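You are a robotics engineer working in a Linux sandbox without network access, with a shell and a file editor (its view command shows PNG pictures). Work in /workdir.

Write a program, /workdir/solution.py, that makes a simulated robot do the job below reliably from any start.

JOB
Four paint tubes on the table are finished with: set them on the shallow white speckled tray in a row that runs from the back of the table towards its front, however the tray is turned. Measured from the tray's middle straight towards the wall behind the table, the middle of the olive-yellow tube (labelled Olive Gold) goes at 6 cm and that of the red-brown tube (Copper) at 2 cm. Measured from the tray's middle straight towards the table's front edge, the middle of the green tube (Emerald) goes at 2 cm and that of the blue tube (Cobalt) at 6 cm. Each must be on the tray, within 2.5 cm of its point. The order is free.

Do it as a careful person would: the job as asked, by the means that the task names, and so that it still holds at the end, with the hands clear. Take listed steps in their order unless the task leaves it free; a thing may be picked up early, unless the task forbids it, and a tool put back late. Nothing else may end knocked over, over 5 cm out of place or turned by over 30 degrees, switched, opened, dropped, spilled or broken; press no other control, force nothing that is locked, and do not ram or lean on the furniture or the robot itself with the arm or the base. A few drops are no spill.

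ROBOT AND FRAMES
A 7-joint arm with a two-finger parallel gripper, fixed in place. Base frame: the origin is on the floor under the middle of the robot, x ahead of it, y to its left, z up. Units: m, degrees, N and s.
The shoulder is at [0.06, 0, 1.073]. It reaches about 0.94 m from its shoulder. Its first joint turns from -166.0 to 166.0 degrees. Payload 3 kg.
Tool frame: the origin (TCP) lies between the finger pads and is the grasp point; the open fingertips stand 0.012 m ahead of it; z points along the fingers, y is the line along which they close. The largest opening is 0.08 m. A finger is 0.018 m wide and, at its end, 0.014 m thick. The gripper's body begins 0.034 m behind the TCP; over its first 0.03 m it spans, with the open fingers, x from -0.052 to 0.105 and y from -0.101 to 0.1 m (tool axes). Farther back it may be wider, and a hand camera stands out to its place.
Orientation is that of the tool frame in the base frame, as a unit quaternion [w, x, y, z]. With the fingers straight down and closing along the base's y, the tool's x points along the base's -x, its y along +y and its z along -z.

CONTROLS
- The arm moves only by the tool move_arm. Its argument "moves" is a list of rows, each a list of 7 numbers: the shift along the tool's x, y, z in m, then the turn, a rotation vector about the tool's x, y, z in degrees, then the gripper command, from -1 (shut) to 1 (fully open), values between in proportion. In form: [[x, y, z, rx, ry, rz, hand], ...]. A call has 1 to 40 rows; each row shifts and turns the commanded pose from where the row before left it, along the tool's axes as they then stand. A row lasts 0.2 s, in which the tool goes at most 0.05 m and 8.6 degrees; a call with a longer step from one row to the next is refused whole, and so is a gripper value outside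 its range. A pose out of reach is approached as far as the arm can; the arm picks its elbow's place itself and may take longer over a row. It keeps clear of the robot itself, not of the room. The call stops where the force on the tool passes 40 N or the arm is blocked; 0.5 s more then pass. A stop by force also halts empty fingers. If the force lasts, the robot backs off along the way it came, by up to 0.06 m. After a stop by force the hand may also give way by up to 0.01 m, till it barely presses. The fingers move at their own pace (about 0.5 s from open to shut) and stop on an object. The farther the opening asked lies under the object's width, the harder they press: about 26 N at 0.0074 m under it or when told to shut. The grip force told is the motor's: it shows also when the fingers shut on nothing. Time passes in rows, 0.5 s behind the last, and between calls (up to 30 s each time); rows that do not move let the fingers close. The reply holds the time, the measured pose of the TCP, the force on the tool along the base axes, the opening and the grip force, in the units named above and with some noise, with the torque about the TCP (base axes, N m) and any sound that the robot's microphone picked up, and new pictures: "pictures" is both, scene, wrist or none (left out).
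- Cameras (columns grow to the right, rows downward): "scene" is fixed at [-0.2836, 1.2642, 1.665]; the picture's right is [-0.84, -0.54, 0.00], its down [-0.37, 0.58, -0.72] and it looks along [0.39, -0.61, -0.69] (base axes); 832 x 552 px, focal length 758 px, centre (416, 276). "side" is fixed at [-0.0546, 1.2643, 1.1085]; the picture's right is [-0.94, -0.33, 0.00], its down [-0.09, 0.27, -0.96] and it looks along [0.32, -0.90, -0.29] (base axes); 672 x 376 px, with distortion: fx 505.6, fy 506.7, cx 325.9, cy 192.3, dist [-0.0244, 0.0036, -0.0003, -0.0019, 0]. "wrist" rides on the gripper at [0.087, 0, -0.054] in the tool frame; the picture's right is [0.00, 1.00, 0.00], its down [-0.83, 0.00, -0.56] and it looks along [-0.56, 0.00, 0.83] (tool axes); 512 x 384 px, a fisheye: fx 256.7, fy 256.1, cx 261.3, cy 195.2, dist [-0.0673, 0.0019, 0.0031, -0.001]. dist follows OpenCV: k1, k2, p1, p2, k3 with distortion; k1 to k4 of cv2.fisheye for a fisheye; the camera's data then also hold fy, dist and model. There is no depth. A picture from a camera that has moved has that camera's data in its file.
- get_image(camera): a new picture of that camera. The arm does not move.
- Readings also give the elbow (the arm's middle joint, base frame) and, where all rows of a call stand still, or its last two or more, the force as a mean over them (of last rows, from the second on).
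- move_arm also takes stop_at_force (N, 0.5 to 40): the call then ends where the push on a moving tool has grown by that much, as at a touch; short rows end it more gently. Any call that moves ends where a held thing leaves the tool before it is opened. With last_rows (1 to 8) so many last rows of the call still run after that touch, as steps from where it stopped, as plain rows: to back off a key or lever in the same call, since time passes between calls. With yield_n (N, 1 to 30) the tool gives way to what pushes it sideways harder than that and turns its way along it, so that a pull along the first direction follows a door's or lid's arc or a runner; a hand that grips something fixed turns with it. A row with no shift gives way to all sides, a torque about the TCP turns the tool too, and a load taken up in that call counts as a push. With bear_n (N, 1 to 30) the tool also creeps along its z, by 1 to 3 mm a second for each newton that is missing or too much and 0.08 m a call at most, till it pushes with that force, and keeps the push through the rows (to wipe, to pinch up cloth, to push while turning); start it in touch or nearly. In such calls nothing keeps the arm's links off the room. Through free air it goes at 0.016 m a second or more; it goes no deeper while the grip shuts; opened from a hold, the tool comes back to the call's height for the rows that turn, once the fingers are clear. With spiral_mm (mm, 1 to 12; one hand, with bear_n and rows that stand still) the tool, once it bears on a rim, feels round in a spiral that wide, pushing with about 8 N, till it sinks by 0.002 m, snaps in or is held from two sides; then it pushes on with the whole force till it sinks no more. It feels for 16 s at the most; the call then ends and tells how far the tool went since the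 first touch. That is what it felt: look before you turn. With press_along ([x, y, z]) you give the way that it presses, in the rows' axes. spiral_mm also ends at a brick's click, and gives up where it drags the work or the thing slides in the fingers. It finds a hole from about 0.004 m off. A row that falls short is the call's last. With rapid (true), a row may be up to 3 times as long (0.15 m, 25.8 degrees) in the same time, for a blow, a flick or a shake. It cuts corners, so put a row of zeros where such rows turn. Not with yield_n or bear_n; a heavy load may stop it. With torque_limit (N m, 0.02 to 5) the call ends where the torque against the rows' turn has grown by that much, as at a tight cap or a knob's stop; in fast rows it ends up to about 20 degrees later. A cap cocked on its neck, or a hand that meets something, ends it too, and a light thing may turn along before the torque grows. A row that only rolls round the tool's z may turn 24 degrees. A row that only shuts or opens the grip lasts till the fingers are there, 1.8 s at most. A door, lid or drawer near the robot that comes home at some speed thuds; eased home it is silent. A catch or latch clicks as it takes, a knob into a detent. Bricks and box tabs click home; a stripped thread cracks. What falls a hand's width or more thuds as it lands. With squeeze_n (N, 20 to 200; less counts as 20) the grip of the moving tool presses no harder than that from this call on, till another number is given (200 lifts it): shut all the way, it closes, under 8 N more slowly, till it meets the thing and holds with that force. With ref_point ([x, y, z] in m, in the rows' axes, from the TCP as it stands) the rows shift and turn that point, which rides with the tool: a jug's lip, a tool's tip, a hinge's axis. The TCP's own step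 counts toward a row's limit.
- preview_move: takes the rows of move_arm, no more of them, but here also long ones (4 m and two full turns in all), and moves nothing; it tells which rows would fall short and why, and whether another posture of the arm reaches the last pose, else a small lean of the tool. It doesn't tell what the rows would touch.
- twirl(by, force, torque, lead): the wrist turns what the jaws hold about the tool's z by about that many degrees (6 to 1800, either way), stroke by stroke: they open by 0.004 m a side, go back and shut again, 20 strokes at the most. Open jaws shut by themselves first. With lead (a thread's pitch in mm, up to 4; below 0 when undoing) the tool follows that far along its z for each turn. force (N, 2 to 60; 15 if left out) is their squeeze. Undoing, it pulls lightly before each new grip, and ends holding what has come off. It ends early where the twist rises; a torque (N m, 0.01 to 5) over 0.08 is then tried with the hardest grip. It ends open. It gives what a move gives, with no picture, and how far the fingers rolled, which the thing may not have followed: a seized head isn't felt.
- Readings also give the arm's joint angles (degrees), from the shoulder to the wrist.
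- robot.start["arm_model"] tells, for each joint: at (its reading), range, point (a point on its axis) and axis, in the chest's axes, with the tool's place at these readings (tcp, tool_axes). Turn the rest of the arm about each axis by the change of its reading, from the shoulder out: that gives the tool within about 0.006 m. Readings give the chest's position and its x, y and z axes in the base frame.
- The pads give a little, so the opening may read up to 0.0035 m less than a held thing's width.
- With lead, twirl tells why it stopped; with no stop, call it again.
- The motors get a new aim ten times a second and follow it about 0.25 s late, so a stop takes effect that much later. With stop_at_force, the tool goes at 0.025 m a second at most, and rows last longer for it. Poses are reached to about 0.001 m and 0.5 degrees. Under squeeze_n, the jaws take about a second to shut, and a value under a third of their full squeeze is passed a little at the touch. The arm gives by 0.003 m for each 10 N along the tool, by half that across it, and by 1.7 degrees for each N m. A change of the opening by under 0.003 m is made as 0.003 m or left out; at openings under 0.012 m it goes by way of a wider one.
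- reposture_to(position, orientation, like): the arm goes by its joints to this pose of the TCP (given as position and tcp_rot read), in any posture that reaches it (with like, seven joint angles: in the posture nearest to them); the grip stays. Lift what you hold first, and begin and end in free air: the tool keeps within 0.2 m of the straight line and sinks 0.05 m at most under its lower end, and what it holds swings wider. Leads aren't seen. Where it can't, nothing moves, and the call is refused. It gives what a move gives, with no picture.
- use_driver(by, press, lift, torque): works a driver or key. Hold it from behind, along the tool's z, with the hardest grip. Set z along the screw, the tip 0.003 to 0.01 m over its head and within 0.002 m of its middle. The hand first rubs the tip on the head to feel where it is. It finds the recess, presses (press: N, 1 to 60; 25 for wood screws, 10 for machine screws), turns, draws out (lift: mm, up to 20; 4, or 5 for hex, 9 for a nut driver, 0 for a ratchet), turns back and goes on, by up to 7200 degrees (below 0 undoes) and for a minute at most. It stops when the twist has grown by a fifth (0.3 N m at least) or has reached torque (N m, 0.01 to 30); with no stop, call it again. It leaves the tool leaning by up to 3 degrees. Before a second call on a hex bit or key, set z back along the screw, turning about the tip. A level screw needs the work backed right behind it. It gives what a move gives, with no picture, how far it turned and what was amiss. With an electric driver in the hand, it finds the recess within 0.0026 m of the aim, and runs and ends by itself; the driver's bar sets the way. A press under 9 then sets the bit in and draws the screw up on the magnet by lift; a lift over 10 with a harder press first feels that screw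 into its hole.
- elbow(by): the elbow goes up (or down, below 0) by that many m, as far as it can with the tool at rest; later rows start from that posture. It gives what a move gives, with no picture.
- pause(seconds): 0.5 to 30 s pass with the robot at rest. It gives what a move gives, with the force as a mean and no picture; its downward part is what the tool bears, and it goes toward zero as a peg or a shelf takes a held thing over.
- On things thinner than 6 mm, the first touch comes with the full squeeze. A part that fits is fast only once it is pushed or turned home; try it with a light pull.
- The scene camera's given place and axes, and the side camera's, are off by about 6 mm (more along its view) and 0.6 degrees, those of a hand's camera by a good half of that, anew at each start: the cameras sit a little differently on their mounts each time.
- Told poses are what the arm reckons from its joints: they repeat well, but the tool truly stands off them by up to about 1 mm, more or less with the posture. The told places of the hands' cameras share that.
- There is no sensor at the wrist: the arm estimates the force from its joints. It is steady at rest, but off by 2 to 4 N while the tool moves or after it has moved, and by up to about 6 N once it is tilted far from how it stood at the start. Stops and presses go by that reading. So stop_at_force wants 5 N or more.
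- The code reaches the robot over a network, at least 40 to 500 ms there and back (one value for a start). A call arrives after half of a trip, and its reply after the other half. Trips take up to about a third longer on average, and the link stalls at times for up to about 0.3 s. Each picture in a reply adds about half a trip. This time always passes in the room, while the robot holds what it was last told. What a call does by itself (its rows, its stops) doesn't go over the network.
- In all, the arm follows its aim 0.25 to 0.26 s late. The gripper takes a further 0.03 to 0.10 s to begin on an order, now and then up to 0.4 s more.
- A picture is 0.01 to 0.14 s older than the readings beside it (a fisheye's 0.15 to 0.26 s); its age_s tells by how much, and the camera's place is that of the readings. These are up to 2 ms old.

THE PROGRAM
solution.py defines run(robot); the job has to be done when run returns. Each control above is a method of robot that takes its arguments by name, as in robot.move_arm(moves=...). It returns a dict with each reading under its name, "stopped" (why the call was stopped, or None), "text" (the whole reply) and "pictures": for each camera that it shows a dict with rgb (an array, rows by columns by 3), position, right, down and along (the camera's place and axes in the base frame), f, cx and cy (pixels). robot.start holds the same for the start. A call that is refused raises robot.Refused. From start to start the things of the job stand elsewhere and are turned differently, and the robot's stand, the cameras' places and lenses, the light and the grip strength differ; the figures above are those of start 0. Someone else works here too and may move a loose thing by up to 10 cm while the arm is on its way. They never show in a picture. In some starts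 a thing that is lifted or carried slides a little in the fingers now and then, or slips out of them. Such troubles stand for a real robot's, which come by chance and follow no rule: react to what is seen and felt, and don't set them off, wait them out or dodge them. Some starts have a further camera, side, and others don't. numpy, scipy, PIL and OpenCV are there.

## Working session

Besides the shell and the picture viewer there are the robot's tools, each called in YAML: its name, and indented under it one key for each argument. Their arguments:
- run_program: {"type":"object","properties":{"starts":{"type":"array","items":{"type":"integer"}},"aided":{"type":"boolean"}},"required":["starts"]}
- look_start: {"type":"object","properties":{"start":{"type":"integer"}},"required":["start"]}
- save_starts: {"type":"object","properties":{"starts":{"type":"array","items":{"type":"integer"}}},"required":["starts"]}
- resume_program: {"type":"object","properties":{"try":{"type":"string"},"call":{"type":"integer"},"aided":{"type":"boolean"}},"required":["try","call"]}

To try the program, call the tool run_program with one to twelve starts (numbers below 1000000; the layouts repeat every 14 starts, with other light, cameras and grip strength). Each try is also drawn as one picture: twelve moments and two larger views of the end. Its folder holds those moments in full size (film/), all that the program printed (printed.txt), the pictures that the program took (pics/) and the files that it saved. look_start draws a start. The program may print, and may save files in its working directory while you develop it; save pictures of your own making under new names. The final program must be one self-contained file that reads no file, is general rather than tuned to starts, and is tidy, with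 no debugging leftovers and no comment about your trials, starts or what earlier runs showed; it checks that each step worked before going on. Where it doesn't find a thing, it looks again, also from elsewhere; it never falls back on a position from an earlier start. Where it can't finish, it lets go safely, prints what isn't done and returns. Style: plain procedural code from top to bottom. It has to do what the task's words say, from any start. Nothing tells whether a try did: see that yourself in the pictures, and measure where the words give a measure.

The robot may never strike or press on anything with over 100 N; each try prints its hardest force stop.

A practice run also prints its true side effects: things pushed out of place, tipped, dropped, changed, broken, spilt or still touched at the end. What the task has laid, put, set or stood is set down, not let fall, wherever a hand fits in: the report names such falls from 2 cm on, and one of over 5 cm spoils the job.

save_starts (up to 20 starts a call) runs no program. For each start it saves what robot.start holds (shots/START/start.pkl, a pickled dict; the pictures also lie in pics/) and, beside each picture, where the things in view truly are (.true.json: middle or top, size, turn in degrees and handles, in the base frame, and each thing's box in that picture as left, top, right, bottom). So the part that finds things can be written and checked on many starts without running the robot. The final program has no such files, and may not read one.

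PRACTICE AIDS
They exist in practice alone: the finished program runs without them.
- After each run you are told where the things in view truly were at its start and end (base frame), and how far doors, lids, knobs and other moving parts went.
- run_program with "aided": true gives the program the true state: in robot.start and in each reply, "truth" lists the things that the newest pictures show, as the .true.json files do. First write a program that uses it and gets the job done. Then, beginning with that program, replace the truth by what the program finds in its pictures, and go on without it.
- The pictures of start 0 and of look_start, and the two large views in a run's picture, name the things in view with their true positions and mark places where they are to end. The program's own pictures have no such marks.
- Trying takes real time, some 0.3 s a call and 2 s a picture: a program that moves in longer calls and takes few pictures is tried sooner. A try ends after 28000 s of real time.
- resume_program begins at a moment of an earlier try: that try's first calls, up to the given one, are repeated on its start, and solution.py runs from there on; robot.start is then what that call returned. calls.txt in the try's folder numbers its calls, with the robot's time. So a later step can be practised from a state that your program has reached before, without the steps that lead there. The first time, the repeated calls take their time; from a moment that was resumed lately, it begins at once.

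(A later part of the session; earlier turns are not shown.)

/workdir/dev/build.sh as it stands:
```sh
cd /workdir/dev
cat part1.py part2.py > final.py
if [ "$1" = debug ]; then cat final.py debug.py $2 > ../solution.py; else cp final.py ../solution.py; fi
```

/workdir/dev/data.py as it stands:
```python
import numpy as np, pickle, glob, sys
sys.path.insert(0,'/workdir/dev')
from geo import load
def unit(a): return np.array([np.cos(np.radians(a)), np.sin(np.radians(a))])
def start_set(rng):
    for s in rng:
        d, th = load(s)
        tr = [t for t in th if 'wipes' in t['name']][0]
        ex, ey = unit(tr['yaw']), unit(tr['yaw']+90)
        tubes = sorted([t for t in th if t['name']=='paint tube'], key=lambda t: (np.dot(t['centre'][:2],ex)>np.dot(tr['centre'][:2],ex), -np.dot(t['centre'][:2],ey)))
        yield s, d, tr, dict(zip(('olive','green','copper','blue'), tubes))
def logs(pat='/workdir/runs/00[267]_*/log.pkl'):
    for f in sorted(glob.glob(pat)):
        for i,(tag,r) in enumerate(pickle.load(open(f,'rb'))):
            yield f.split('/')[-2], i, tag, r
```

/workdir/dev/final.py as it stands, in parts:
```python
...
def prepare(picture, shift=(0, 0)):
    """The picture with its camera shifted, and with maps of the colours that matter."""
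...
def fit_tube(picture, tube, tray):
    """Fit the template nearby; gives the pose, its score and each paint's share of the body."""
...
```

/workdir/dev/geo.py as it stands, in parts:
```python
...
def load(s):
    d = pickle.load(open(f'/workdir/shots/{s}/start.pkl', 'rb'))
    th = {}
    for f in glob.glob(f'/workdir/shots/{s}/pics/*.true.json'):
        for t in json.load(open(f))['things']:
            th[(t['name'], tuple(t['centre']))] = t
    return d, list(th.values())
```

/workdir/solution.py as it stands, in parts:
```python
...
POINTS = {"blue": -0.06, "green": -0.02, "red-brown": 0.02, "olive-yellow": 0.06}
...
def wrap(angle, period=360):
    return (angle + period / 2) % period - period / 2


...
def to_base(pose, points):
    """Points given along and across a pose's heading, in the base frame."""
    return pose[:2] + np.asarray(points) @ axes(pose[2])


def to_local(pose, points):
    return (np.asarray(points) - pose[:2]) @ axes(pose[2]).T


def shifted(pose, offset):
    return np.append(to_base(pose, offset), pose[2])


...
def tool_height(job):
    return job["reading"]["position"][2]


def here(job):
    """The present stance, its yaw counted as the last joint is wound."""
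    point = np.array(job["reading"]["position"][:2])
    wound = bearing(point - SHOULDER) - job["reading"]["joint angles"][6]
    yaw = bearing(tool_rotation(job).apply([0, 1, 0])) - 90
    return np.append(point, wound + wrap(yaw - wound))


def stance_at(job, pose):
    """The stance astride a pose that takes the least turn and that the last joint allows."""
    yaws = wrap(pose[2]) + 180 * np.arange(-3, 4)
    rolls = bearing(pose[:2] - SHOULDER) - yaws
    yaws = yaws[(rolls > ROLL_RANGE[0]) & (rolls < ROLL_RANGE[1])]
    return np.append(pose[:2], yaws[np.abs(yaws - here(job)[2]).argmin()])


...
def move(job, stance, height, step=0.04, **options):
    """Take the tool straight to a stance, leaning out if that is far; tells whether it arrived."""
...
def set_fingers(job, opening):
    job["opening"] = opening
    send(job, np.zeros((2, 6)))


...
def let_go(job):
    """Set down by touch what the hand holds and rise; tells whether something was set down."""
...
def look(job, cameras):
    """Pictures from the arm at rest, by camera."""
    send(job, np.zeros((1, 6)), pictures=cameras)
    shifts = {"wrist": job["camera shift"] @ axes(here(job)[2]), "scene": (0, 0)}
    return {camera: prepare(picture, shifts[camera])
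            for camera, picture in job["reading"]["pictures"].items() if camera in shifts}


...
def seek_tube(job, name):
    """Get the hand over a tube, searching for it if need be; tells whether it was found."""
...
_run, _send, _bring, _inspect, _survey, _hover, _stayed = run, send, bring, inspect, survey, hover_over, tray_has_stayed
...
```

```bash
cd /workdir/dev; cat > stress.py <<'EOF'


# ======== development stress prelude
_run2 = run
class _Proxy:
    def __init__(s, robot, start, blind=False, refuse=None):
        s.r, s.start, s.Refused, s.blind, s.refuse, s.n = robot, start, robot.Refused, blind, refuse, 0
        s.fix(start)
    def fix(s, r):
        if s.blind and "scene" in (r.get("pictures") or {}):
            r["pictures"]["scene"]["rgb"] = np.zeros_like(r["pictures"]["scene"]["rgb"])
        return r
    def move_arm(s, **k):
        if k["moves"][0][6] == -1: s.n += 1
        if s.n == s.refuse:
            s.n += 1
            return s.r.move_arm(moves=[[0.3, 0, 0, 0, 0, 0, -1]])
        return s.fix(s.r.move_arm(**k))
def _put(job, name, along, aside, turn, drop=0):
    """along: towards the wall; aside: towards table +x"""
    row = np.append(job["tray"][:2], job["front"][2])
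    goal = shifted(row, [along, -aside]) + [0, 0, 90 + turn]
    for _ in range(4):
        seek_tube(job, name); tube = job["tubes"][name]
        if not pick_up(job, name): let_go(job); continue
        st = shifted(stance_at(job, goal), -to_local(here(job), tube[:2]))
        move(job, st, 0.825, step=0.02)
        job["tubes"][name] = goal
        if drop:
            move(job, st, drop, step=0.01); set_fingers(job, 0.028)
        let_go(job); return
def _true_tray(job):
    look(job, "both")
    t = [t for t in job["reading"]["truth"] if "wipes" in t["name"]][0]
    return np.array([*t["centre"][:2], t["yaw"] + 90])
def _push(job, tray, a, b):
    job["opening"] = 0.0001
    p = stance_at(job, shifted(tray, a)); q = np.append(to_base(tray, b), p[2])
    move(job, p, 0.83); move(job, p, 0.775, step=0.015, stop_at_force=8); move(job, q, 0.775, step=0.008); move(job, q, 0.86)
def _turn(job, by):
    first = _true_tray(job)[2]
    for i in range(14):
        tray = _true_tray(job)
        if wrap(tray[2] - first) > by - 5: break
        s = 1 if i % 2 else -1
        _push(job, tray, [0.07 * s, -0.092 * s], [0.07 * s, -0.055 * s])
    print("turned tray", tray)
def run(robot):
    global hover_over, pick_up, inspect
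    c = [t for t in robot.start["truth"] if "wipes" in t["name"]][0]["centre"]
    case = {(261, 633): "swap", (193, 498): "touch", (262, 581): "cross", (238, 580): "turn90", (138, 647): "blind", (197, 675): "far",
            (143, 712): "fake", (224, 694): "refuse", (250, 576): "turn35", (501, 196): "hidden", (554, 270): "push"}[(round(c[0] * 1000), round(c[1] * 1000))]
    print("CASE", case)
    job = {"robot": robot, "reading": robot.start, "opening": 0.08, "camera shift": np.zeros(2),
           "front": None, "tubes": {}, "set down": set(), "attempts": dict.fromkeys(POINTS, 0)}
    job["tray"] = here(job)
    home = np.append(here(job), tool_height(job))
    if case in ("swap", "touch", "cross", "turn90", "turn35", "far", "hidden"): _survey(job)
    if case == "swap":
        for n in POINTS: _put(job, n, -POINTS[n] * 1.075, 0, 0)
    if case == "touch":
        _put(job, "green", 0.01, 0, 0); _put(job, "red-brown", 0.036, 0.005, 0, drop=0.803)
        _put(job, "olive-yellow", 0.04, -0.0835, 90, drop=0.79); _put(job, "blue", -0.02, 0.07, 40)
    if case == "cross":
        _put(job, "blue", 0.02, 0, 0); _put(job, "olive-yellow", 0.02, 0.0, 65)
        _put(job, "green", 0.115, 0.0, 0, drop=0.79)
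    if case == "turn90": _turn(job, 90)
    if case == "turn35": _turn(job, 35)
    if case == "far":
        _put(job, "red-brown", 0.075, 0.25, 20); _put(job, "olive-yellow", 0.155, -0.13, -10)
    if case == "hidden":
        _put(job, "green", 0.05, -0.40, 70); _put(job, "blue", 0.17, 0.33, -50)
    if case == "fake":
        h0, p0, n = hover_over, pick_up, [0, 0]
        def hover_over(job, name):
            n[0] += 1
            if n[0] == 1: job["tubes"][name] = shifted(job["tubes"][name], [-0.1, 0])
            if n[0] == 4: job["tubes"][name] = shifted(job["tubes"][name], [0.0, -0.1])
            return h0(job, name)
        def pick_up(job, name):
            n[1] += 1
            if n[1] == 1: job["tubes"][name] = shifted(job["tubes"][name], [0, -0.028])
            if n[1] == 3: job["tubes"][name] = shifted(job["tubes"][name], [0, -0.06])
            ok = p0(job, name)
            print("  pick", n[1], name, ok, job["reading"]["gripper_width"])
            return ok
    if case == "push":
        p0, n = hover_over, [0]
        def hover_over(job, name):
            n[0] += 1
            if n[0] == 3:
                _push(job, job["tray"] + [0, 0, 0], [-0.125 * 1, 0.0], [-0.06, 0.0]) if abs(wrap(job["tray"][2] - job["front"][2])) < 90 else _push(job, job["tray"], [0.125, 0.0], [0.06, 0.0])
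            return p0(job, name)
    job["opening"] = 0.08
    move(job, here(job), 0.95); move(job, home[:3], home[3]); look(job, "both")
    print("prelude ends", job["reading"]["time"], [(np.round(t["centre"], 3).tolist(), t["yaw"]) for t in job["reading"]["truth"] if t["name"] == "paint tube"])
    global bring
    def bring(job, name, goal):
        print("  bring", name, to_local(np.append(job["tray"][:2], job["front"][2]), goal[:2]).round(3), "t=%.0f" % job["reading"]["time"])
        return _bring(job, name, goal)
    _run2(_Proxy(robot, job["reading"], blind=case in ("blind", "hidden"), refuse=12 if case == "refuse" else None))
EOF
sh build.sh debug stress.py; python3 -c "import ast;ast.parse(open('/workdir/solution.py').read())"
```

```text
(no output)
```

run_program:
  starts: [0,1,2,3,4,5,8,9,12,13,20]
  aided: true

```text
start 0: the program ran to its end; ended at 338 s after 161 calls; force stops 0; side effects: none; picture: runs/010_start0/film.png
truly, at the start (base frame, m): paint tube middle [0.011, 0.71, 0.767], turned 90.0 degrees; wipes tub lid middle [0.261, 0.633, 0.765], turned 0.0 degrees; paint tube middle [0.392, 0.703, 0.767], turned 93.0 degrees; paint tube middle [0.011, 0.61, 0.767], turned 90.0 degrees; paint tube middle [0.392, 0.606, 0.767], turned 94.0 degrees; tube cap middle [0.354, 0.603, 0.772], turned 94.0 degrees; tube cap middle [0.354, 0.701, 0.772], turned 93.0 degrees; tube cap middle [-0.027, 0.61, 0.772], turned 90.0 degrees
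truly, at the end (base frame, m): paint tube middle [0.26, 0.697, 0.777], turned 91.0 degrees; wipes tub lid middle [0.261, 0.634, 0.765], turned 0.0 degrees; paint tube middle [0.26, 0.654, 0.777], turned 90.0 degrees; paint tube middle [0.259, 0.611, 0.777], turned 90.0 degrees; paint tube middle [0.26, 0.569, 0.777], turned 90.0 degrees; tube cap middle [0.222, 0.654, 0.782], turned 90.0 degrees; tube cap middle [0.221, 0.611, 0.782], turned 90.0 degrees; tube cap middle [0.222, 0.697, 0.782], turned 91.0 degrees; tube cap middle [0.221, 0.569, 0.782], turned 90.0 degrees; mixing flap middle [0.431, 1.009, 0.773], turned to 184.0 degrees (shut 0.0, open 184.0)
truly, parts that move: mixing flap turns from 0 (shut) to 184 (open) degrees: 184 at the start, 184 to 184 on the way, 184 at the end; paper tin lid turns from 0 (shut) to 150 (open) degrees: -0 at the start, -0 to -0 on the way, -0 at the end
CASE swap
  hover red-brown True [  0.395   0.702 183.75 ] moved 0.005 (array([ 2.4, -1.6]), np.float64(-0.8))
prelude ends 122.7 [([0.255, 0.57, 0.777], 89.0), ([0.254, 0.613, 0.777], 87.0), ([0.255, 0.657, 0.777], 89.0), ([0.254, 0.699, 0.777], 88.0)]
survey True shift [ 0.0059 -0.0024] front [ 0.299  0.507 90.263] ['red-brown', 'olive-yellow', 'green', 'blue']
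  bring olive-yellow [0.064 0.16 ] t=148
  stop t=166.8 [0.0929, 0.6979, 0.7751] 0.0218 [-0.3, -1.2, 0.2] stopped in row 24: the force on the tool
  bring blue [-0.064 -0.   ] t=185
  bring olive-yellow [0.064 0.   ] t=218
  hover red-brown True [  0.258   0.612 177.   ] moved 0.002 (array([ 4.4, -0.5]), np.float64(0.0))
  bring red-brown [0.021 0.16 ] t=245
  stop t=263.3 [0.0927, 0.6548, 0.7742] 0.022 [-1.2, 0.1, 0.0] stopped in row 23: the force on the tool
  bring green [-0.021 -0.   ] t=281
  bring red-brown [0.021 0.   ] t=314
Done: all four tubes lie in their places on the tray.

start 1: the program ran to its end; ended at 211 s after 123 calls; force stops 0; side effects: none; picture: runs/010_start1/film.png
truly, at the start (base frame, m): paint tube middle [0.011, 0.61, 0.767], turned 90.0 degrees; wipes tub lid middle [0.193, 0.498, 0.765], turned 0.0 degrees; paint tube middle [0.392, 0.603, 0.767], turned 93.0 degrees; paint tube middle [0.011, 0.51, 0.767], turned 90.0 degrees; paint tube middle [0.392, 0.506, 0.767], turned 94.0 degrees; tube cap middle [0.354, 0.503, 0.772], turned 94.0 degrees; tube cap middle [-0.027, 0.51, 0.772], turned 90.0 degrees; tube cap middle [0.354, 0.601, 0.772], turned 93.0 degrees; tube cap middle [-0.027, 0.61, 0.772], turned 90.0 degrees
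truly, at the end (base frame, m): paint tube middle [0.199, 0.56, 0.777], turned 92.0 degrees; wipes tub lid middle [0.193, 0.499, 0.765], turned -1.0 degrees; paint tube middle [0.193, 0.52, 0.777], turned 91.0 degrees; paint tube middle [0.193, 0.477, 0.777], turned 90.0 degrees; paint tube middle [0.19, 0.433, 0.777], turned 89.0 degrees; tube cap middle [0.155, 0.477, 0.782], turned 90.0 degrees; tube cap middle [0.155, 0.52, 0.782], turned 91.0 degrees; tube cap middle [0.16, 0.559, 0.782], turned 92.0 degrees; tube cap middle [0.152, 0.434, 0.782], turned 89.0 degrees
truly, parts that move: mixing flap turns from 0 (shut) to 184 (open) degrees: 184 at the start, 184 to 184 on the way, 184 at the end; paper tin lid turns from 0 (shut) to 150 (open) degrees: -0 at the start, -0 to -0 on the way, -0 at the end
CASE touch
prelude ends 93.0 [([0.109, 0.534, 0.767], 180.0), ([0.197, 0.538, 0.777], 109.0), ([0.191, 0.507, 0.777], 87.0), ([0.261, 0.475, 0.777], 130.0)]
survey True shift [0.0026 0.0017] front [ 0.219  0.412 89.843] ['red-brown', 'olive-yellow', 'green', 'blue']
  hover blue True [  0.265   0.477 219.75 ] moved 0.004 (array([ 4.2, -0.9]), np.float64(0.2))
  bring blue [-0.064 -0.   ] t=114
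  bring green [-0.021 -0.   ] t=136
  stop t=139.1 [0.1764, 0.5075, 0.8008] 0.0406 [0.3, 0.8, 2.6] stopped in row 7: the force on the tool 
The green tube did not get to its goal in this attempt.
  bring green [-0.021 -0.   ] t=147
  bring red-brown [0.022 0.   ] t=167
  hover olive-yellow True [1.1200e-01 5.3300e-01 2.6925e+02] moved 0.003 (array([-1.4, -3. ]), np.float64(0.8))
  bring olive-yellow [0.064 0.   ] t=189
  stop t=193.9 [0.1119, 0.5146, 0.7821] 0.0276 [-1.0, -0.3, 2.9] stopped in row 12: the force on the tool
  stop t=204.9 [0.1797, 0.5608, 0.7932] 0.0182 [-2.2, -0.3, -0.4] stopped in row 14: the force on the tool
  stop t=206.1 [0.1795, 0.5607, 0.7931] 0.0182 [-2.5, -0.4, 0.6] stopped in row 3: the force on the tool 
Done: all four tubes lie in their places on the tray.

start 2: the program ran to its end; ended at 291 s after 165 calls; force stops 0; side effects: none; picture: runs/010_start2/film.png
truly, at the start (base frame, m): paint tube middle [0.061, 0.66, 0.767], turned 90.0 degrees; wipes tub lid middle [0.262, 0.581, 0.765], turned 0.0 degrees; paint tube middle [0.442, 0.653, 0.767], turned 93.0 degrees; paint tube middle [0.061, 0.56, 0.767], turned 90.0 degrees; paint tube middle [0.442, 0.556, 0.767], turned 94.0 degrees; tube cap middle [0.023, 0.56, 0.772], turned 90.0 degrees; tube cap middle [0.404, 0.553, 0.772], turned 94.0 degrees; tube cap middle [0.023, 0.66, 0.772], turned 90.0 degrees; tube cap middle [0.404, 0.651, 0.772], turned 93.0 degrees
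truly, at the end (base frame, m): paint tube middle [0.265, 0.662, 0.777], turned 92.0 degrees; wipes tub lid middle [0.263, 0.598, 0.765], turned 0.0 degrees; paint tube middle [0.263, 0.621, 0.777], turned 90.0 degrees; paint tube middle [0.263, 0.575, 0.777], turned 87.0 degrees; paint tube middle [0.26, 0.53, 0.777], turned 91.0 degrees; tube cap middle [0.225, 0.577, 0.782], turned 87.0 degrees; tube cap middle [0.225, 0.621, 0.782], turned 90.0 degrees; tube cap middle [0.226, 0.661, 0.782], turned 92.0 degrees; tube cap middle [0.222, 0.529, 0.782], turned 91.0 degrees; half pan middle [0.227, 0.994, 0.769], turned 10.0 degrees; half pan middle [0.246, 1.0, 0.768], turned -2.0 degrees
truly, parts that move: mixing flap turns from 0 (shut) to 184 (open) degrees: 184 at the start, 184 to 184 on the way, 184 at the end; paper tin lid turns from 0 (shut) to 150 (open) degrees: -0 at the start, -0 to -0 on the way, -0 at the end
CASE cross
  hover olive-yellow True [6.20e-02 6.62e-01 1.80e+02] moved 0.015 (array([1.4, 1.6]), np.float64(0.0))
  stop t=58.2 [0.2522, 0.5937, 0.8012] 0.0216 [-0.1, -0.1, 0.0] stopped in row 15: the force on the tool
  stop t=59.5 [0.2523, 0.5941, 0.8013] 0.0216 [-0.5, -0.2, -0.5] stopped in row 3: the force on the tool 
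  hover green True [6.30e-02 5.62e-01 1.80e+02] moved 0.004 (array([1.8, 1.7]), np.float64(0.0))
  stop t=72.3 [0.0533, 0.5614, 0.8148] 0.0 [-0.9, -0.2, -1.7] stopped in row 3: the held thing left th
  hover green True [7.500e-02 5.630e-01 1.785e+02] moved 0.012 (array([0.7, 1.6]), np.float64(0.5))
prelude ends 96.9 [([0.266, 0.582, 0.779], 132.0), ([0.442, 0.653, 0.767], 93.0), ([0.257, 0.695, 0.767], 94.0), ([0.255, 0.611, 0.777], 96.0)]
survey True shift [ 0.0063 -0.0005] front [ 0.265  0.465 89.291] ['red-brown', 'green']
  bring blue [-0.064  0.   ] t=119
  bring olive-yellow [ 0.064 -0.   ] t=141
  bring green [-0.021 -0.   ] t=163
  stop t=168.7 [0.2569, 0.6961, 0.7826] 0.0298 [-0.4, 0.0, 1.8] stopped in row 12: the force on the tool
The green tube did not get to its goal in this attempt.
  bring green [-0.021 -0.   ] t=179
  stop t=184.4 [0.2561, 0.6996, 0.7827] 0.03 [-0.8, -0.2, 1.7] stopped in row 12: the force on the tool
The green tube did not get to its goal in this attempt.
  bring green [-0.021 -0.   ] t=196
  stop t=201.6 [0.253, 0.703, 0.7828] 0.0298 [-0.2, -0.2, 1.8] stopped in row 12: the force on the tool
The green tube did not get to its goal in this attempt.
  bring green [-0.021 -0.   ] t=212
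  stop t=217.4 [0.253, 0.7076, 0.7828] 0.0304 [-0.2, -0.3, 1.4] stopped in row 12: the force on the tool
The green tube did not get to its goal in this attempt.
  bring green [-0.021 -0.   ] t=228
  stop t=232.9 [0.2512, 0.7122, 0.7826] 0.03 [-0.5, 2.1, 2.6] stopped in row 12: the force on the tool
The green tube did not get to its goal in this attempt.
  bring green [-0.021 -0.   ] t=244
  stop t=248.8 [0.2365, 0.7153, 0.7827] 0.028 [-0.4, -0.5, 1.2] stopped in row 12: the force on the tool
  stop t=258.0 [0.2469, 0.5753, 0.7939] 0.0184 [-0.6, 0.4, 1.1] stopped in row 13: the force on the tool
  stop t=259.4 [0.2471, 0.5748, 0.7939] 0.0184 [-1.2, -1.0, 1.6] stopped in row 3: the force on the tool 
  bring red-brown [0.021 0.   ] t=270
Done: all four tubes lie in their places on the tray.

start 3: the program ran to its end; ended at 514 s after 298 calls; force stops 0; side effects: wipes tub/cap was pushed out of place; picture: runs/010_start3/film.png
truly, at the start (base frame, m): paint tube middle [0.011, 0.66, 0.767], turned 90.0 degrees; wipes tub lid middle [0.238, 0.58, 0.765], turned 0.0 degrees; paint tube middle [0.392, 0.653, 0.767], turned 93.0 degrees; paint tube middle [0.011, 0.56, 0.767], turned 90.0 degrees; paint tube middle [0.392, 0.556, 0.767], turned 94.0 degrees; tube cap middle [-0.027, 0.56, 0.772], turned 90.0 degrees; tube cap middle [-0.027, 0.66, 0.772], turned 90.0 degrees; steel ruler middle [-0.19, 0.76, 0.761], turned 2.0 degrees; pencil middle [-0.17, 0.805, 0.763], turned -3.0 degrees; eraser middle [-0.32, 0.815, 0.766], turned 25.0 degrees
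truly, at the end (base frame, m): paint tube middle [0.255, 0.631, 0.777], turned 89.0 degrees; wipes tub lid middle [0.25, 0.574, 0.765], turned 89.0 degrees; paint tube middle [0.255, 0.592, 0.777], turned 91.0 degrees; paint tube middle [0.256, 0.549, 0.777], turned 91.0 degrees; paint tube middle [0.255, 0.515, 0.777], turned 91.0 degrees; tube cap middle [0.216, 0.591, 0.782], turned 91.0 degrees; tube cap middle [0.217, 0.549, 0.782], turned 91.0 degrees; tube cap middle [0.217, 0.632, 0.782], turned 89.0 degrees; tube cap middle [0.217, 0.514, 0.782], turned 91.0 degrees
truly, parts that move: mixing flap turns from 0 (shut) to 184 (open) degrees: 184 at the start, 184 to 184 on the way, 184 at the end; paper tin lid turns from 0 (shut) to 150 (open) degrees: -0 at the start, -0 to -0 on the way, -0 at the end
.251, 0.593, 0.765] [0.245, 0.573, 0.765] 64.0 [0.2218, 0.6772, 0.7751]
  TRAY MOVED 110.0 [0.245, 0.573, 0.765] [0.248, 0.595, 0.765] 70.0 [0.2839, 0.4937, 0.775]
  TRAY MOVED 118.3 [0.248, 0.595, 0.765] [0.247, 0.575, 0.765] 76.0 [0.201, 0.6708, 0.7752]
  TRAY MOVED 126.7 [0.247, 0.574, 0.765] [0.245, 0.595, 0.765] 83.0 [0.3025, 0.5045, 0.7755]
  TRAY MOVED 134.9 [0.245, 0.595, 0.765] [0.249, 0.574, 0.765] 89.0 [0.182, 0.6582, 0.7756]
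turned tray [  0.245   0.595 173.   ]
prelude ends 143.0 [([0.011, 0.66, 0.767], 90.0), ([0.392, 0.653, 0.767], 96.0), ([0.011, 0.56, 0.767], 90.0), ([0.404, 0.557, 0.767], 66.0)]
survey True shift [ 0.     -0.0034] front [ 0.301  0.46  89.887] ['olive-yellow', 'red-brown', 'blue', 'green']
  hover blue True [  0.397   0.56  155.25 ] moved 0.007 (array([-7.6,  0.2]), np.float64(0.8))
  bring blue [-0.056 -0.   ] t=166
  bring green [-0.019 -0.   ] t=191
  bring olive-yellow [0.056 0.   ] t=220
  bring green [-0.019 -0.   ] t=246
  hover green True [  0.24    0.558 179.25 ] moved 0.006 (array([-8.6,  0.8]), np.float64(-0.2))
  bring green [-0.019 -0.   ] t=270
  bring red-brown [0.019 0.   ] t=294
  bring red-brown [0.019 0.   ] t=320
  bring red-brown [0.019 0.   ] t=343
  TRAY NOT STAYED
The red-brown tube did not get to its goal in this attempt.
  hover red-brown True [  0.241   0.594 180.   ] moved 0.006 (array([-7.,  1.]), np.float64(0.0))
  bring red-brown [0.019 0.   ] t=369
  TRAY NOT STAYED
The red-brown tube did not get to its goal in this attempt.
  hover red-brown True [  0.243   0.595 178.5  ] moved 0.005 (array([-6.5,  0.4]), np.float64(0.5))
  bring red-brown [0.019 0.   ] t=394
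  TRAY NOT STAYED
The red-brown tube did not get to its goal in this attempt.
  hover red-brown True [  0.244   0.596 177.75 ] moved 0.005 (array([-7. ,  0.8]), np.float64(0.2))
  bring red-brown [0.019 0.   ] t=419
  TRAY NOT STAYED
The red-brown tube did not get to its goal in this attempt.
  hover red-brown True [  0.245   0.597 176.25 ] moved 0.005 (array([-7.3,  1. ]), np.float64(0.8))
  bring red-brown [0.019 0.   ] t=444
  TRAY NOT STAYED
The red-brown tube did not get to its goal in this attempt.
  hover red-brown True [  0.245   0.599 175.5  ] moved 0.005 (array([-6.7,  0.8]), np.float64(0.5))
  bring red-brown [0.019 0.   ] t=470
  hover olive-yellow True [  0.244   0.64  176.25 ] moved 0.008 (array([-7.1,  0.9]), np.float64(-0.2))
  bring olive-yellow [0.056 0.   ] t=495
Done: all four tubes lie in their places on the tray.

start 4: the program ran to its end; ended at 34 s after 19 calls; force stops 0; side effects: none; picture: runs/010_start4/film.png
truly, at the start (base frame, m): paint tube middle [0.011, 0.66, 0.767], turned 90.0 degrees; wipes tub lid middle [0.138, 0.647, 0.766], turned 0.0 degrees; paint tube middle [0.392, 0.653, 0.767], turned 93.0 degrees; paint tube middle [0.011, 0.56, 0.767], turned 90.0 degrees; paint tube middle [0.392, 0.556, 0.767], turned 94.0 degrees; tube cap middle [0.354, 0.553, 0.772], turned 94.0 degrees; tube cap middle [0.354, 0.651, 0.772], turned 93.0 degrees
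truly, at the end (base frame, m): paint tube middle [0.011, 0.66, 0.767], turned 90.0 degrees; wipes tub lid middle [0.138, 0.647, 0.766], turned 0.0 degrees; paint tube middle [0.392, 0.653, 0.767], turned 93.0 degrees; paint tube middle [0.011, 0.56, 0.767], turned 90.0 degrees; paint tube middle [0.392, 0.556, 0.767], turned 94.0 degrees; tube cap middle [-0.027, 0.56, 0.772], turned 90.0 degrees; tube cap middle [-0.027, 0.66, 0.772], turned 90.0 degrees; steel ruler middle [-0.19, 0.76, 0.761], turned 2.0 degrees; pencil middle [-0.17, 0.805, 0.763], turned -3.0 degrees; eraser middle [-0.32, 0.815, 0.766], turned 25.0 degrees; watercolour paper sheet middle [-0.15, 0.895, 0.76], its own corners [[-0.238, 0.829, 0.76], [-0.058, 0.836, 0.76], [-0.062, 0.961, 0.76], [-0.242, 0.954, 0.76]], 100% lying open; sponge middle [-0.427, 0.806, 0.776]
CASE blind
prelude ends 3.8 [([0.011, 0.66, 0.767], 90.0), ([0.392, 0.653, 0.767], 93.0), ([0.011, 0.56, 0.767], 90.0), ([0.392, 0.556, 0.767], 94.0)]
The tray is not to be seen.
survey False shift [0. 0.] front None []
Not done. These tubes are not known to be in their places: blue, green, red-brown, olive-yellow

start 5: the program ran to its end; ended at 165 s after 93 calls; force stops 1, the hardest at 40 N; side effects: none; picture: runs/010_start5/film.png
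truly, at the start (base frame, m): paint tube middle [0.011, 0.71, 0.767], turned 90.0 degrees; wipes tub lid middle [0.143, 0.712, 0.766], turned 0.0 degrees; paint tube middle [0.392, 0.703, 0.767], turned 93.0 degrees; paint tube middle [0.011, 0.61, 0.767], turned 90.0 degrees; paint tube middle [0.392, 0.606, 0.767], turned 94.0 degrees; tube cap middle [-0.027, 0.61, 0.772], turned 90.0 degrees; tube cap middle [-0.027, 0.71, 0.772], turned 90.0 degrees
truly, at the end (base frame, m): paint tube middle [0.147, 0.774, 0.778], turned 90.0 degrees; wipes tub lid middle [0.143, 0.712, 0.766], turned 0.0 degrees; paint tube middle [0.144, 0.733, 0.778], turned 89.0 degrees; paint tube middle [0.145, 0.687, 0.778], turned 89.0 degrees; paint tube middle [0.144, 0.646, 0.777], turned 89.0 degrees; tube cap middle [0.106, 0.733, 0.783], turned 89.0 degrees; tube cap middle [0.106, 0.688, 0.783], turned 89.0 degrees; tube cap middle [0.108, 0.774, 0.783], turned 90.0 degrees; tube cap middle [0.105, 0.646, 0.782], turned 89.0 degrees; half pan middle [0.177, 1.044, 0.769], turned 10.0 degrees; half pan middle [0.196, 1.05, 0.768], turned -2.0 degrees; steel ruler middle [-0.19, 0.81, 0.761], turned 2.0 degrees; pencil middle [-0.17, 0.855, 0.763], turned -3.0 degrees; clear plastic bag middle [0.182, 1.07, 0.77]; half pan middle [0.166, 1.087, 0.769], turned 30.0 degrees; watercolour paper sheet middle [-0.15, 0.945, 0.76], its own corners [[-0.238, 0.879, 0.76], [-0.058, 0.886, 0.76], [-0.062, 1.011, 0.76], [-0.242, 1.004, 0.76]], 100% lying open
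truly, parts that move: mixing flap turns from 0 (shut) to 184 (open) degrees: 184 at the start, 184 to 184 on the way, 184 at the end; paper tin lid turns from 0 (shut) to 150 (open) degrees: -0 at the start, -0 to -0 on the way, -0 at the end
CASE fake
prelude ends 2.9 [([0.011, 0.71, 0.767], 90.0), ([0.392, 0.703, 0.767], 93.0), ([0.011, 0.61, 0.767], 90.0), ([0.392, 0.606, 0.767], 94.0)]
survey True shift [-0.0018 -0.0019] front [ 0.145  0.51  89.012] ['olive-yellow', 'green', 'red-brown', 'blue']
  hover blue False [  0.483   0.616 185.25 ] moved 0.000 (array([91.6,  1.3]), np.float64(-1.2))
  bring blue [-0.065 -0.   ] t=33
  stop t=37.4 [0.377, 0.6325, 0.7899] 0.042 [-0.1, 0.2, 0.9] stopped in row 10: the force on the tool
  pick 1 blue False 0.0259
The blue tube did not get to its goal in this attempt.
  hover blue True [  0.394   0.604 193.5  ] moved 0.030 (array([-2.4, -0.8]), np.float64(-0.5))
  bring blue [-0.065 -0.   ] t=51
  pick 2 blue True 0.0197
  hover green True [1.00e-02 6.09e-01 1.80e+02] moved 0.100 (array([-1.2, -1.1]), np.float64(0.0))
  bring green [-0.021 -0.   ] t=79
  pick 3 green False 0.0259
The green tube did not get to its goal in this attempt.
  bring green [-0.021 -0.   ] t=94
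  pick 4 green True 0.0197
  bring red-brown [0.021 0.   ] t=119
  pick 5 red-brown True 0.0211
  bring olive-yellow [0.065 0.   ] t=144
  pick 6 olive-yellow True 0.0209
Done: all four tubes lie in their places on the tray.

start 8: the program ran to its end; ended at 272 s after 129 calls; force stops 0; side effects: none; picture: runs/010_start8/film.png
truly, at the start (base frame, m): paint tube middle [0.404, 0.459, 0.767], turned 45.0 degrees; wipes tub lid middle [0.501, 0.196, 0.765], turned -45.0 degrees; paint tube middle [0.668, 0.185, 0.767], turned 48.0 degrees; paint tube middle [0.333, 0.388, 0.767], turned 45.0 degrees; paint tube middle [0.6, 0.116, 0.767], turned 50.0 degrees; tube cap middle [0.571, 0.141, 0.772], turned 50.0 degrees; tube cap middle [0.64, 0.21, 0.772], turned 48.0 degrees
truly, at the end (base frame, m): paint tube middle [0.549, 0.237, 0.777], turned 45.0 degrees; wipes tub lid middle [0.501, 0.196, 0.765], turned -45.0 degrees; paint tube middle [0.517, 0.207, 0.777], turned 45.0 degrees; paint tube middle [0.489, 0.175, 0.777], turned 44.0 degrees; paint tube middle [0.855, 0.08, 0.767], turned -5.0 degrees; tube cap middle [0.462, 0.203, 0.782], turned 44.0 degrees; tube cap middle [0.49, 0.235, 0.782], turned 45.0 degrees; tube cap middle [0.522, 0.264, 0.782], turned 45.0 degrees; tube cap middle [0.859, 0.118, 0.772], turned -5.0 degrees
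truly, parts that move: mixing flap turns from 0 (shut) to 184 (open) degrees: 184 at the start, 184 to 184 on the way, 184 at the end; paper tin lid turns from 0 (shut) to 150 (open) degrees: -0 at the start, -0 to -0 on the way, -0 at the end; kitchen scale tare button slides from 0 (shut) to 2 (open) mm: -0 at the start, -0 to -0 on the way, -0 at the end
CASE hidden
  stop t=36.3 [0.2455, 0.5125, 0.7732] 0.0213 [-0.2, 2.0, -0.6] stopped in row 29: the force on the tool
  stop t=61.9 [0.8554, 0.0904, 0.774] 0.0213 [-0.3, 2.5, 1.2] stopped in row 28: the force on the tool
prelude ends 70.4 [([0.404, 0.459, 0.767], 45.0), ([0.668, 0.185, 0.767], 48.0), ([0.255, 0.517, 0.767], 115.0), ([0.855, 0.08, 0.767], -5.0)]
survey True shift [-0.0002 -0.001 ] front [ 0.455  0.123 44.535] []
The blue tube is not to be seen.
The blue tube is not to be seen.
  hover green True [  0.249   0.514 204.75 ] moved 0.004 (array([-6.5,  0.1]), np.float64(0.2))
  bring green [-0.022  0.   ] t=193
  bring red-brown [ 0.022 -0.   ] t=222
  bring olive-yellow [ 0.064 -0.   ] t=250
Not done. These tubes are not known to be in their places: blue

start 9: the program ran to its end; ended at 222 s after 107 calls; force stops 0; side effects: none; picture: runs/010_start9/film.png
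truly, at the start (base frame, m): paint tube middle [0.061, 0.71, 0.767], turned 90.0 degrees; wipes tub lid middle [0.197, 0.675, 0.765], turned 0.0 degrees; paint tube middle [0.442, 0.703, 0.767], turned 93.0 degrees; paint tube middle [0.061, 0.61, 0.767], turned 90.0 degrees; paint tube middle [0.442, 0.606, 0.767], turned 94.0 degrees; tube cap middle [0.404, 0.603, 0.772], turned 94.0 degrees; tube cap middle [0.404, 0.701, 0.772], turned 93.0 degrees
truly, at the end (base frame, m): paint tube middle [0.199, 0.739, 0.777], turned 92.0 degrees; wipes tub lid middle [0.197, 0.676, 0.765], turned 0.0 degrees; paint tube middle [0.194, 0.697, 0.777], turned 93.0 degrees; paint tube middle [0.196, 0.654, 0.777], turned 89.0 degrees; paint tube middle [0.196, 0.611, 0.777], turned 89.0 degrees; tube cap middle [0.158, 0.654, 0.782], turned 89.0 degrees; tube cap middle [0.156, 0.696, 0.782], turned 93.0 degrees; tube cap middle [0.161, 0.738, 0.782], turned 92.0 degrees; tube cap middle [0.158, 0.612, 0.782], turned 89.0 degrees; steel ruler middle [-0.14, 0.81, 0.761], turned 2.0 degrees; half pan middle [0.227, 1.044, 0.769], turned 10.0 degrees; pencil middle [-0.12, 0.855, 0.763], turned -3.0 degrees; half pan middle [0.246, 1.05, 0.768], turned -2.0 degrees; clear plastic bag middle [0.232, 1.07, 0.77]; half pan middle [0.237, 1.07, 0.769], turned 0.0 degrees; watercolour paper sheet middle [-0.1, 0.945, 0.76], its own corners [[-0.188, 0.879, 0.76], [-0.008, 0.886, 0.76], [-0.012, 1.011, 0.76], [-0.192, 1.004, 0.76]], 100% lying open
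truly, parts that move: mixing flap turns from 0 (shut) to 184 (open) degrees: 184 at the start, 184 to 184 on the way, 184 at the end; paper tin lid turns from 0 (shut) to 150 (open) degrees: -0 at the start, -0 to -0 on the way, -0 at the end
CASE far
  stop t=41.6 [0.4324, 0.7469, 0.7775] 0.0216 [1.3, -0.1, -1.6] stopped in row 28: the force on the tool
  stop t=67.2 [0.0529, 0.8324, 0.7791] 0.0212 [1.5, -2.1, -1.5] stopped in row 27: the force on the tool
prelude ends 77.5 [([0.065, 0.833, 0.768], 82.0), ([0.445, 0.756, 0.767], 109.0), ([0.061, 0.61, 0.767], 90.0), ([0.442, 0.606, 0.767], 94.0)]
survey True shift [ 0.0028 -0.0018] front [ 0.171  0.508 89.905] ['red-brown', 'olive-yellow', 'green', 'blue']
  bring blue [-0.064 -0.   ] t=107
  bring green [-0.022  0.   ] t=138
  bring red-brown [ 0.022 -0.   ] t=168
  stop t=173.5 [0.4351, 0.7506, 0.7804] 0.0424 [-1.0, -0.3, -1.1] stopped in row 12: the force on the tool
  stop t=185.2 [0.1845, 0.6973, 0.7922] 0.0196 [0.3, 0.0, -1.4] stopped in row 14: the force on the tool
  stop t=186.6 [0.1847, 0.6976, 0.7922] 0.0196 [-2.0, -1.2, -1.9] stopped in row 3: the force on the tool 
  bring olive-yellow [0.064 0.   ] t=198
  stop t=203.7 [0.0538, 0.8334, 0.7812] 0.042 [-0.1, -0.8, -2.7] stopped in row 12: the force on the tool
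  stop t=215.2 [0.1873, 0.7403, 0.7909] 0.0204 [-1.1, -0.9, 0.8] stopped in row 16: the force on the tool
  stop t=216.7 [0.1875, 0.7406, 0.7909] 0.0204 [-0.1, -0.7, 2.3] stopped in row 3: the force on the tool 
Done: all four tubes lie in their places on the tray.

start 12: the program ran to its end; ended at 75 s after 38 calls; force stops 0; side effects: none; picture: runs/010_start12/film.png
truly, at the start (base frame, m): paint tube middle [0.011, 0.71, 0.767], turned 90.0 degrees; wipes tub lid middle [0.224, 0.694, 0.765], turned 0.0 degrees; paint tube middle [0.392, 0.703, 0.767], turned 93.0 degrees; paint tube middle [0.011, 0.61, 0.767], turned 90.0 degrees; paint tube middle [0.392, 0.606, 0.767], turned 94.0 degrees; tube cap middle [-0.027, 0.61, 0.772], turned 90.0 degrees; tube cap middle [-0.027, 0.71, 0.772], turned 90.0 degrees; steel ruler middle [-0.19, 0.81, 0.761], turned 2.0 degrees
truly, at the end (base frame, m): paint tube middle [0.011, 0.71, 0.767], turned 90.0 degrees; wipes tub lid middle [0.224, 0.694, 0.765], turned 0.0 degrees; paint tube middle [0.392, 0.703, 0.767], turned 93.0 degrees; paint tube middle [0.225, 0.674, 0.777], turned 90.0 degrees; paint tube middle [0.223, 0.632, 0.777], turned 89.0 degrees; tube cap middle [0.186, 0.674, 0.782], turned 90.0 degrees; tube cap middle [0.185, 0.633, 0.782], turned 89.0 degrees; tube cap middle [0.354, 0.701, 0.772], turned 93.0 degrees; tube cap middle [-0.027, 0.71, 0.772], turned 90.0 degrees; half pan middle [0.177, 1.044, 0.769], turned 10.0 degrees; half pan middle [0.196, 1.05, 0.768], turned -2.0 degrees; clear plastic bag middle [0.182, 1.07, 0.77]; mixing flap middle [0.431, 1.009, 0.773], turned to 184.0 degrees (shut 0.0, open 184.0); half pan middle [0.166, 1.087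, 0.769], turned 30.0 degrees; half pan middle [0.189, 1.093, 0.769], turned -13.0 degrees; half pan middle [0.383, 1.06, 0.77], turned -3.0 degrees
truly, parts that move: mixing flap turns from 0 (shut) to 184 (open) degrees: 184 at the start, 184 to 184 on the way, 184 at the end
CASE refuse
prelude ends 3.1 [([0.011, 0.71, 0.767], 90.0), ([0.392, 0.703, 0.767], 93.0), ([0.011, 0.61, 0.767], 90.0), ([0.392, 0.606, 0.767], 94.0)]
survey True shift [-0.0024 -0.0009] front [ 0.242  0.513 89.82 ] ['olive-yellow', 'red-brown', 'green', 'blue']
  bring blue [-0.064  0.   ] t=29
  bring green [-0.021 -0.   ] t=55
The robot refused a call: row 1 steps farther than a row can; nothing moved
Not done. These tubes are not known to be in their places: blue, green, red-brown, olive-yellow

start 13: the program ran to its end; ended at 230 s after 102 calls; force stops 0; side effects: wipes tub/cap was pushed out of place; picture: runs/010_start13/film.png
truly, at the start (base frame, m): paint tube middle [0.061, 0.66, 0.767], turned 90.0 degrees; wipes tub lid middle [0.25, 0.576, 0.765], turned 0.0 degrees; paint tube middle [0.442, 0.653, 0.767], turned 93.0 degrees; paint tube middle [0.061, 0.56, 0.767], turned 90.0 degrees; paint tube middle [0.442, 0.556, 0.767], turned 94.0 degrees; tube cap middle [0.023, 0.56, 0.772], turned 90.0 degrees; tube cap middle [0.023, 0.66, 0.772], turned 90.0 degrees; tube cap middle [0.404, 0.553, 0.772], turned 94.0 degrees
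truly, at the end (base frame, m): paint tube middle [0.266, 0.651, 0.777], turned 90.0 degrees; wipes tub lid middle [0.266, 0.585, 0.765], turned 31.0 degrees; paint tube middle [0.266, 0.608, 0.777], turned 90.0 degrees; paint tube middle [0.267, 0.565, 0.777], turned 90.0 degrees; paint tube middle [0.266, 0.521, 0.777], turned 90.0 degrees; tube cap middle [0.229, 0.565, 0.782], turned 90.0 degrees; tube cap middle [0.228, 0.608, 0.782], turned 90.0 degrees; tube cap middle [0.227, 0.651, 0.782], turned 90.0 degrees; tube cap middle [0.228, 0.522, 0.782], turned 90.0 degrees; half pan middle [0.227, 0.994, 0.769], turned 10.0 degrees
truly, parts that move: mixing flap turns from 0 (shut) to 184 (open) degrees: 184 at the start, 184 to 184 on the way, 184 at the end; paper tin lid turns from 0 (shut) to 150 (open) degrees: -0 at the start, -0 to -0 on the way, -0 at the end
CASE turn35
  TRAY MOVED 30.9 [0.25, 0.576, 0.765] [0.269, 0.582, 0.765] 6.0 [0.1944, 0.5056, 0.7749]
  TRAY MOVED 41.5 [0.27, 0.582, 0.765] [0.25, 0.574, 0.765] 13.0 [0.3174, 0.6573, 0.7752]
  TRAY MOVED 52.2 [0.25, 0.574, 0.765] [0.268, 0.584, 0.765] 19.0 [0.2118, 0.4939, 0.7758]
  TRAY MOVED 63.3 [0.268, 0.584, 0.765] [0.251, 0.572, 0.765] 25.0 [0.2974, 0.6687, 0.776]
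  TRAY MOVED 73.9 [0.251, 0.572, 0.765] [0.266, 0.585, 0.765] 31.0 [0.231, 0.4846, 0.7755]
turned tray [  0.266   0.585 121.   ]
prelude ends 83.9 [([0.061, 0.66, 0.767], 90.0), ([0.442, 0.653, 0.767], 93.0), ([0.061, 0.56, 0.767], 90.0), ([0.442, 0.556, 0.767], 94.0)]
survey True shift [0.0012 0.0006] front [ 0.383  0.462 89.625] ['blue', 'red-brown', 'olive-yellow', 'green']
  bring blue [-0.065 -0.   ] t=111
  bring green [-0.022  0.   ] t=142
  bring red-brown [ 0.022 -0.   ] t=171
  bring olive-yellow [0.065 0.   ] t=204
Done: all four tubes lie in their places on the tray.

start 20: the program ran to its end; ended at 170 s after 91 calls; force stops 0; side effects: none; picture: runs/010_start20/film.png
truly, at the start (base frame, m): paint tube middle [0.475, 0.53, 0.767], turned 45.0 degrees; wipes tub lid middle [0.554, 0.27, 0.765], turned -45.0 degrees; paint tube middle [0.739, 0.255, 0.767], turned 48.0 degrees; paint tube middle [0.404, 0.459, 0.767], turned 45.0 degrees; paint tube middle [0.671, 0.186, 0.767], turned 49.0 degrees; tube cap middle [0.641, 0.211, 0.772], turned 49.0 degrees
truly, at the end (base frame, m): paint tube middle [0.636, 0.35, 0.777], turned 44.0 degrees; wipes tub lid middle [0.59, 0.304, 0.765], turned -45.0 degrees; paint tube middle [0.607, 0.32, 0.777], turned 45.0 degrees; paint tube middle [0.578, 0.292, 0.777], turned 44.0 degrees; paint tube middle [0.548, 0.264, 0.777], turned 46.0 degrees; tube cap middle [0.551, 0.319, 0.782], turned 44.0 degrees; tube cap middle [0.579, 0.348, 0.782], turned 45.0 degrees; tube cap middle [0.52, 0.291, 0.782], turned 46.0 degrees; tube cap middle [0.609, 0.378, 0.782], turned 44.0 degrees
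truly, parts that move: mixing flap turns from 0 (shut) to 184 (open) degrees: 184 at the start, 184 to 184 on the way, 184 at the end; paper tin lid turns from 0 (shut) to 150 (open) degrees: -0 at the start, -0 to -0 on the way, -0 at the end
CASE push
prelude ends 2.5 [([0.475, 0.53, 0.767], 45.0), ([0.739, 0.255, 0.767], 48.0), ([0.404, 0.459, 0.767], 45.0), ([0.671, 0.186, 0.767], 49.0)]
survey True shift [-0.0024  0.001 ] front [ 0.506  0.215 44.661] ['red-brown', 'blue', 'olive-yellow', 'green']
  bring blue [-0.06  0.  ] t=26
  bring green [-0.017 -0.   ] t=53
  TRAY MOVED 83.7 [0.555, 0.27, 0.765] [0.59, 0.304, 0.765] -45.0 [0.5125, 0.2275, 0.7749]
  bring red-brown [ 0.026 -0.   ] t=89
  TRAY NOT STAYED
  stop t=109.9 [0.7331, 0.2598, 0.7737] 0.0215 [0.4, -0.6, 2.1] stopped in row 24: the force on the tool
The red-brown tube did not get to its goal in this attempt.
  bring red-brown [0.021 0.   ] t=121
  stop t=136.3 [0.595, 0.3322, 0.7886] 0.0201 [1.4, -1.0, 2.1] stopped in row 15: the force on the tool
  bring olive-yellow [0.064 0.   ] t=148
Done: all four tubes lie in their places on the tray.
```

```bash
cd /workdir/dev; cat > v.py <<'EOF'
from data import *
import final as S, cv2, pickle
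np.set_printoptions(precision=3,suppress=True,linewidth=200)
L=pickle.load(open('/workdir/runs/010_start8/log.pkl','rb'))
tray=np.array([0.501,0.196,45]); front=np.array([0.455,0.123,45])
ims=[]
for i,(tag,r) in enumerate(L):
    if 90<r['time']<140:
        pic=S.prepare(r['pictures']['wrist'])
        t,sc,sh=S.fit_tube(pic,np.array([0.855,0.08,85.]),tray)
        print(i,r['time'],r['position'],t,round(sc,2),sh)
        if sc>0.1 or sh.max()>0.05: ims.append(r['pictures']['wrist']['rgb'])
L=pickle.load(open('/workdir/runs/010_start3/log.pkl','rb'))
o=[r['pictures']['wrist']['rgb'] for tag,r in L if 350<r['time']<365 and r['position'][2]<0.82]
ims=(ims+[ims[0]*0]*2)[:2]+o[:1]
cv2.imwrite('a.png',np.hstack(ims)[...,::-1])
EOF
python3 v.py; grep -n -i "40 N\|passed\|stopped" /workdir/runs/010_start5/calls.txt | head; sed -n 18,26p /workdir/runs/010_start5/calls.txt | cut -c1-250
```

```text
11 90.3 [0.5995, 0.1138, 0.9482] [ 0.856  0.077 83.5  ] 0.72 [0.    0.    0.    0.297]
12 93.3 [0.5005, 0.1956, 0.9502] [ 0.866  0.062 62.5  ] 0.0 [0. 0. 0. 0.]
13 99.8 [0.5008, 0.1955, 0.9503] [ 0.866  0.062 62.5  ] 0.0 [0. 0. 0. 0.]
14 106.2 [0.5008, 0.1953, 0.9504] [ 0.866  0.062 62.5  ] 0.0 [0. 0. 0. 0.]
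15 108.4 [0.5005, 0.1962, 0.9494] [ 0.866  0.062 62.5  ] 0.0 [0. 0. 0. 0.]
16 113.4 [0.4993, 0.1946, 0.9492] [ 0.849  0.076 97.75 ] 0.0 [0.    0.    0.    0.051]
17 117.4 [0.6095, 0.0383, 0.9505] [ 0.855  0.08  84.25 ] 0.62 [0.    0.    0.    0.238]
18 122.6 [0.5878, -0.1519, 0.9497] [ 0.866  0.062 62.5  ] 0.0 [0. 0. 0. 0.]
19 125.9 [0.504, -0.3235, 0.9508] [ 0.866  0.062 62.5  ] 0.0 [0. 0. 0. 0.]
20 132.4 [0.5642, 0.222, 0.9503] [ 0.866  0.062 62.5  ] 0.0 [0. 0. 0. 0.]
21 136.2 [0.4558, 0.3822, 0.9495] [ 0.866  0.062 62.5  ] 0.0 [0. 0. 0. 0.]
18 34.8 s move_arm
19 37.4 s move_arm
20 38.6 s move_arm
21 39.8 s move_arm
22 41.3 s move_arm
23 43.3 s move_arm
24 44.2 s move_arm
25 47.6 s move_arm
26 48.4 s move_arm
```

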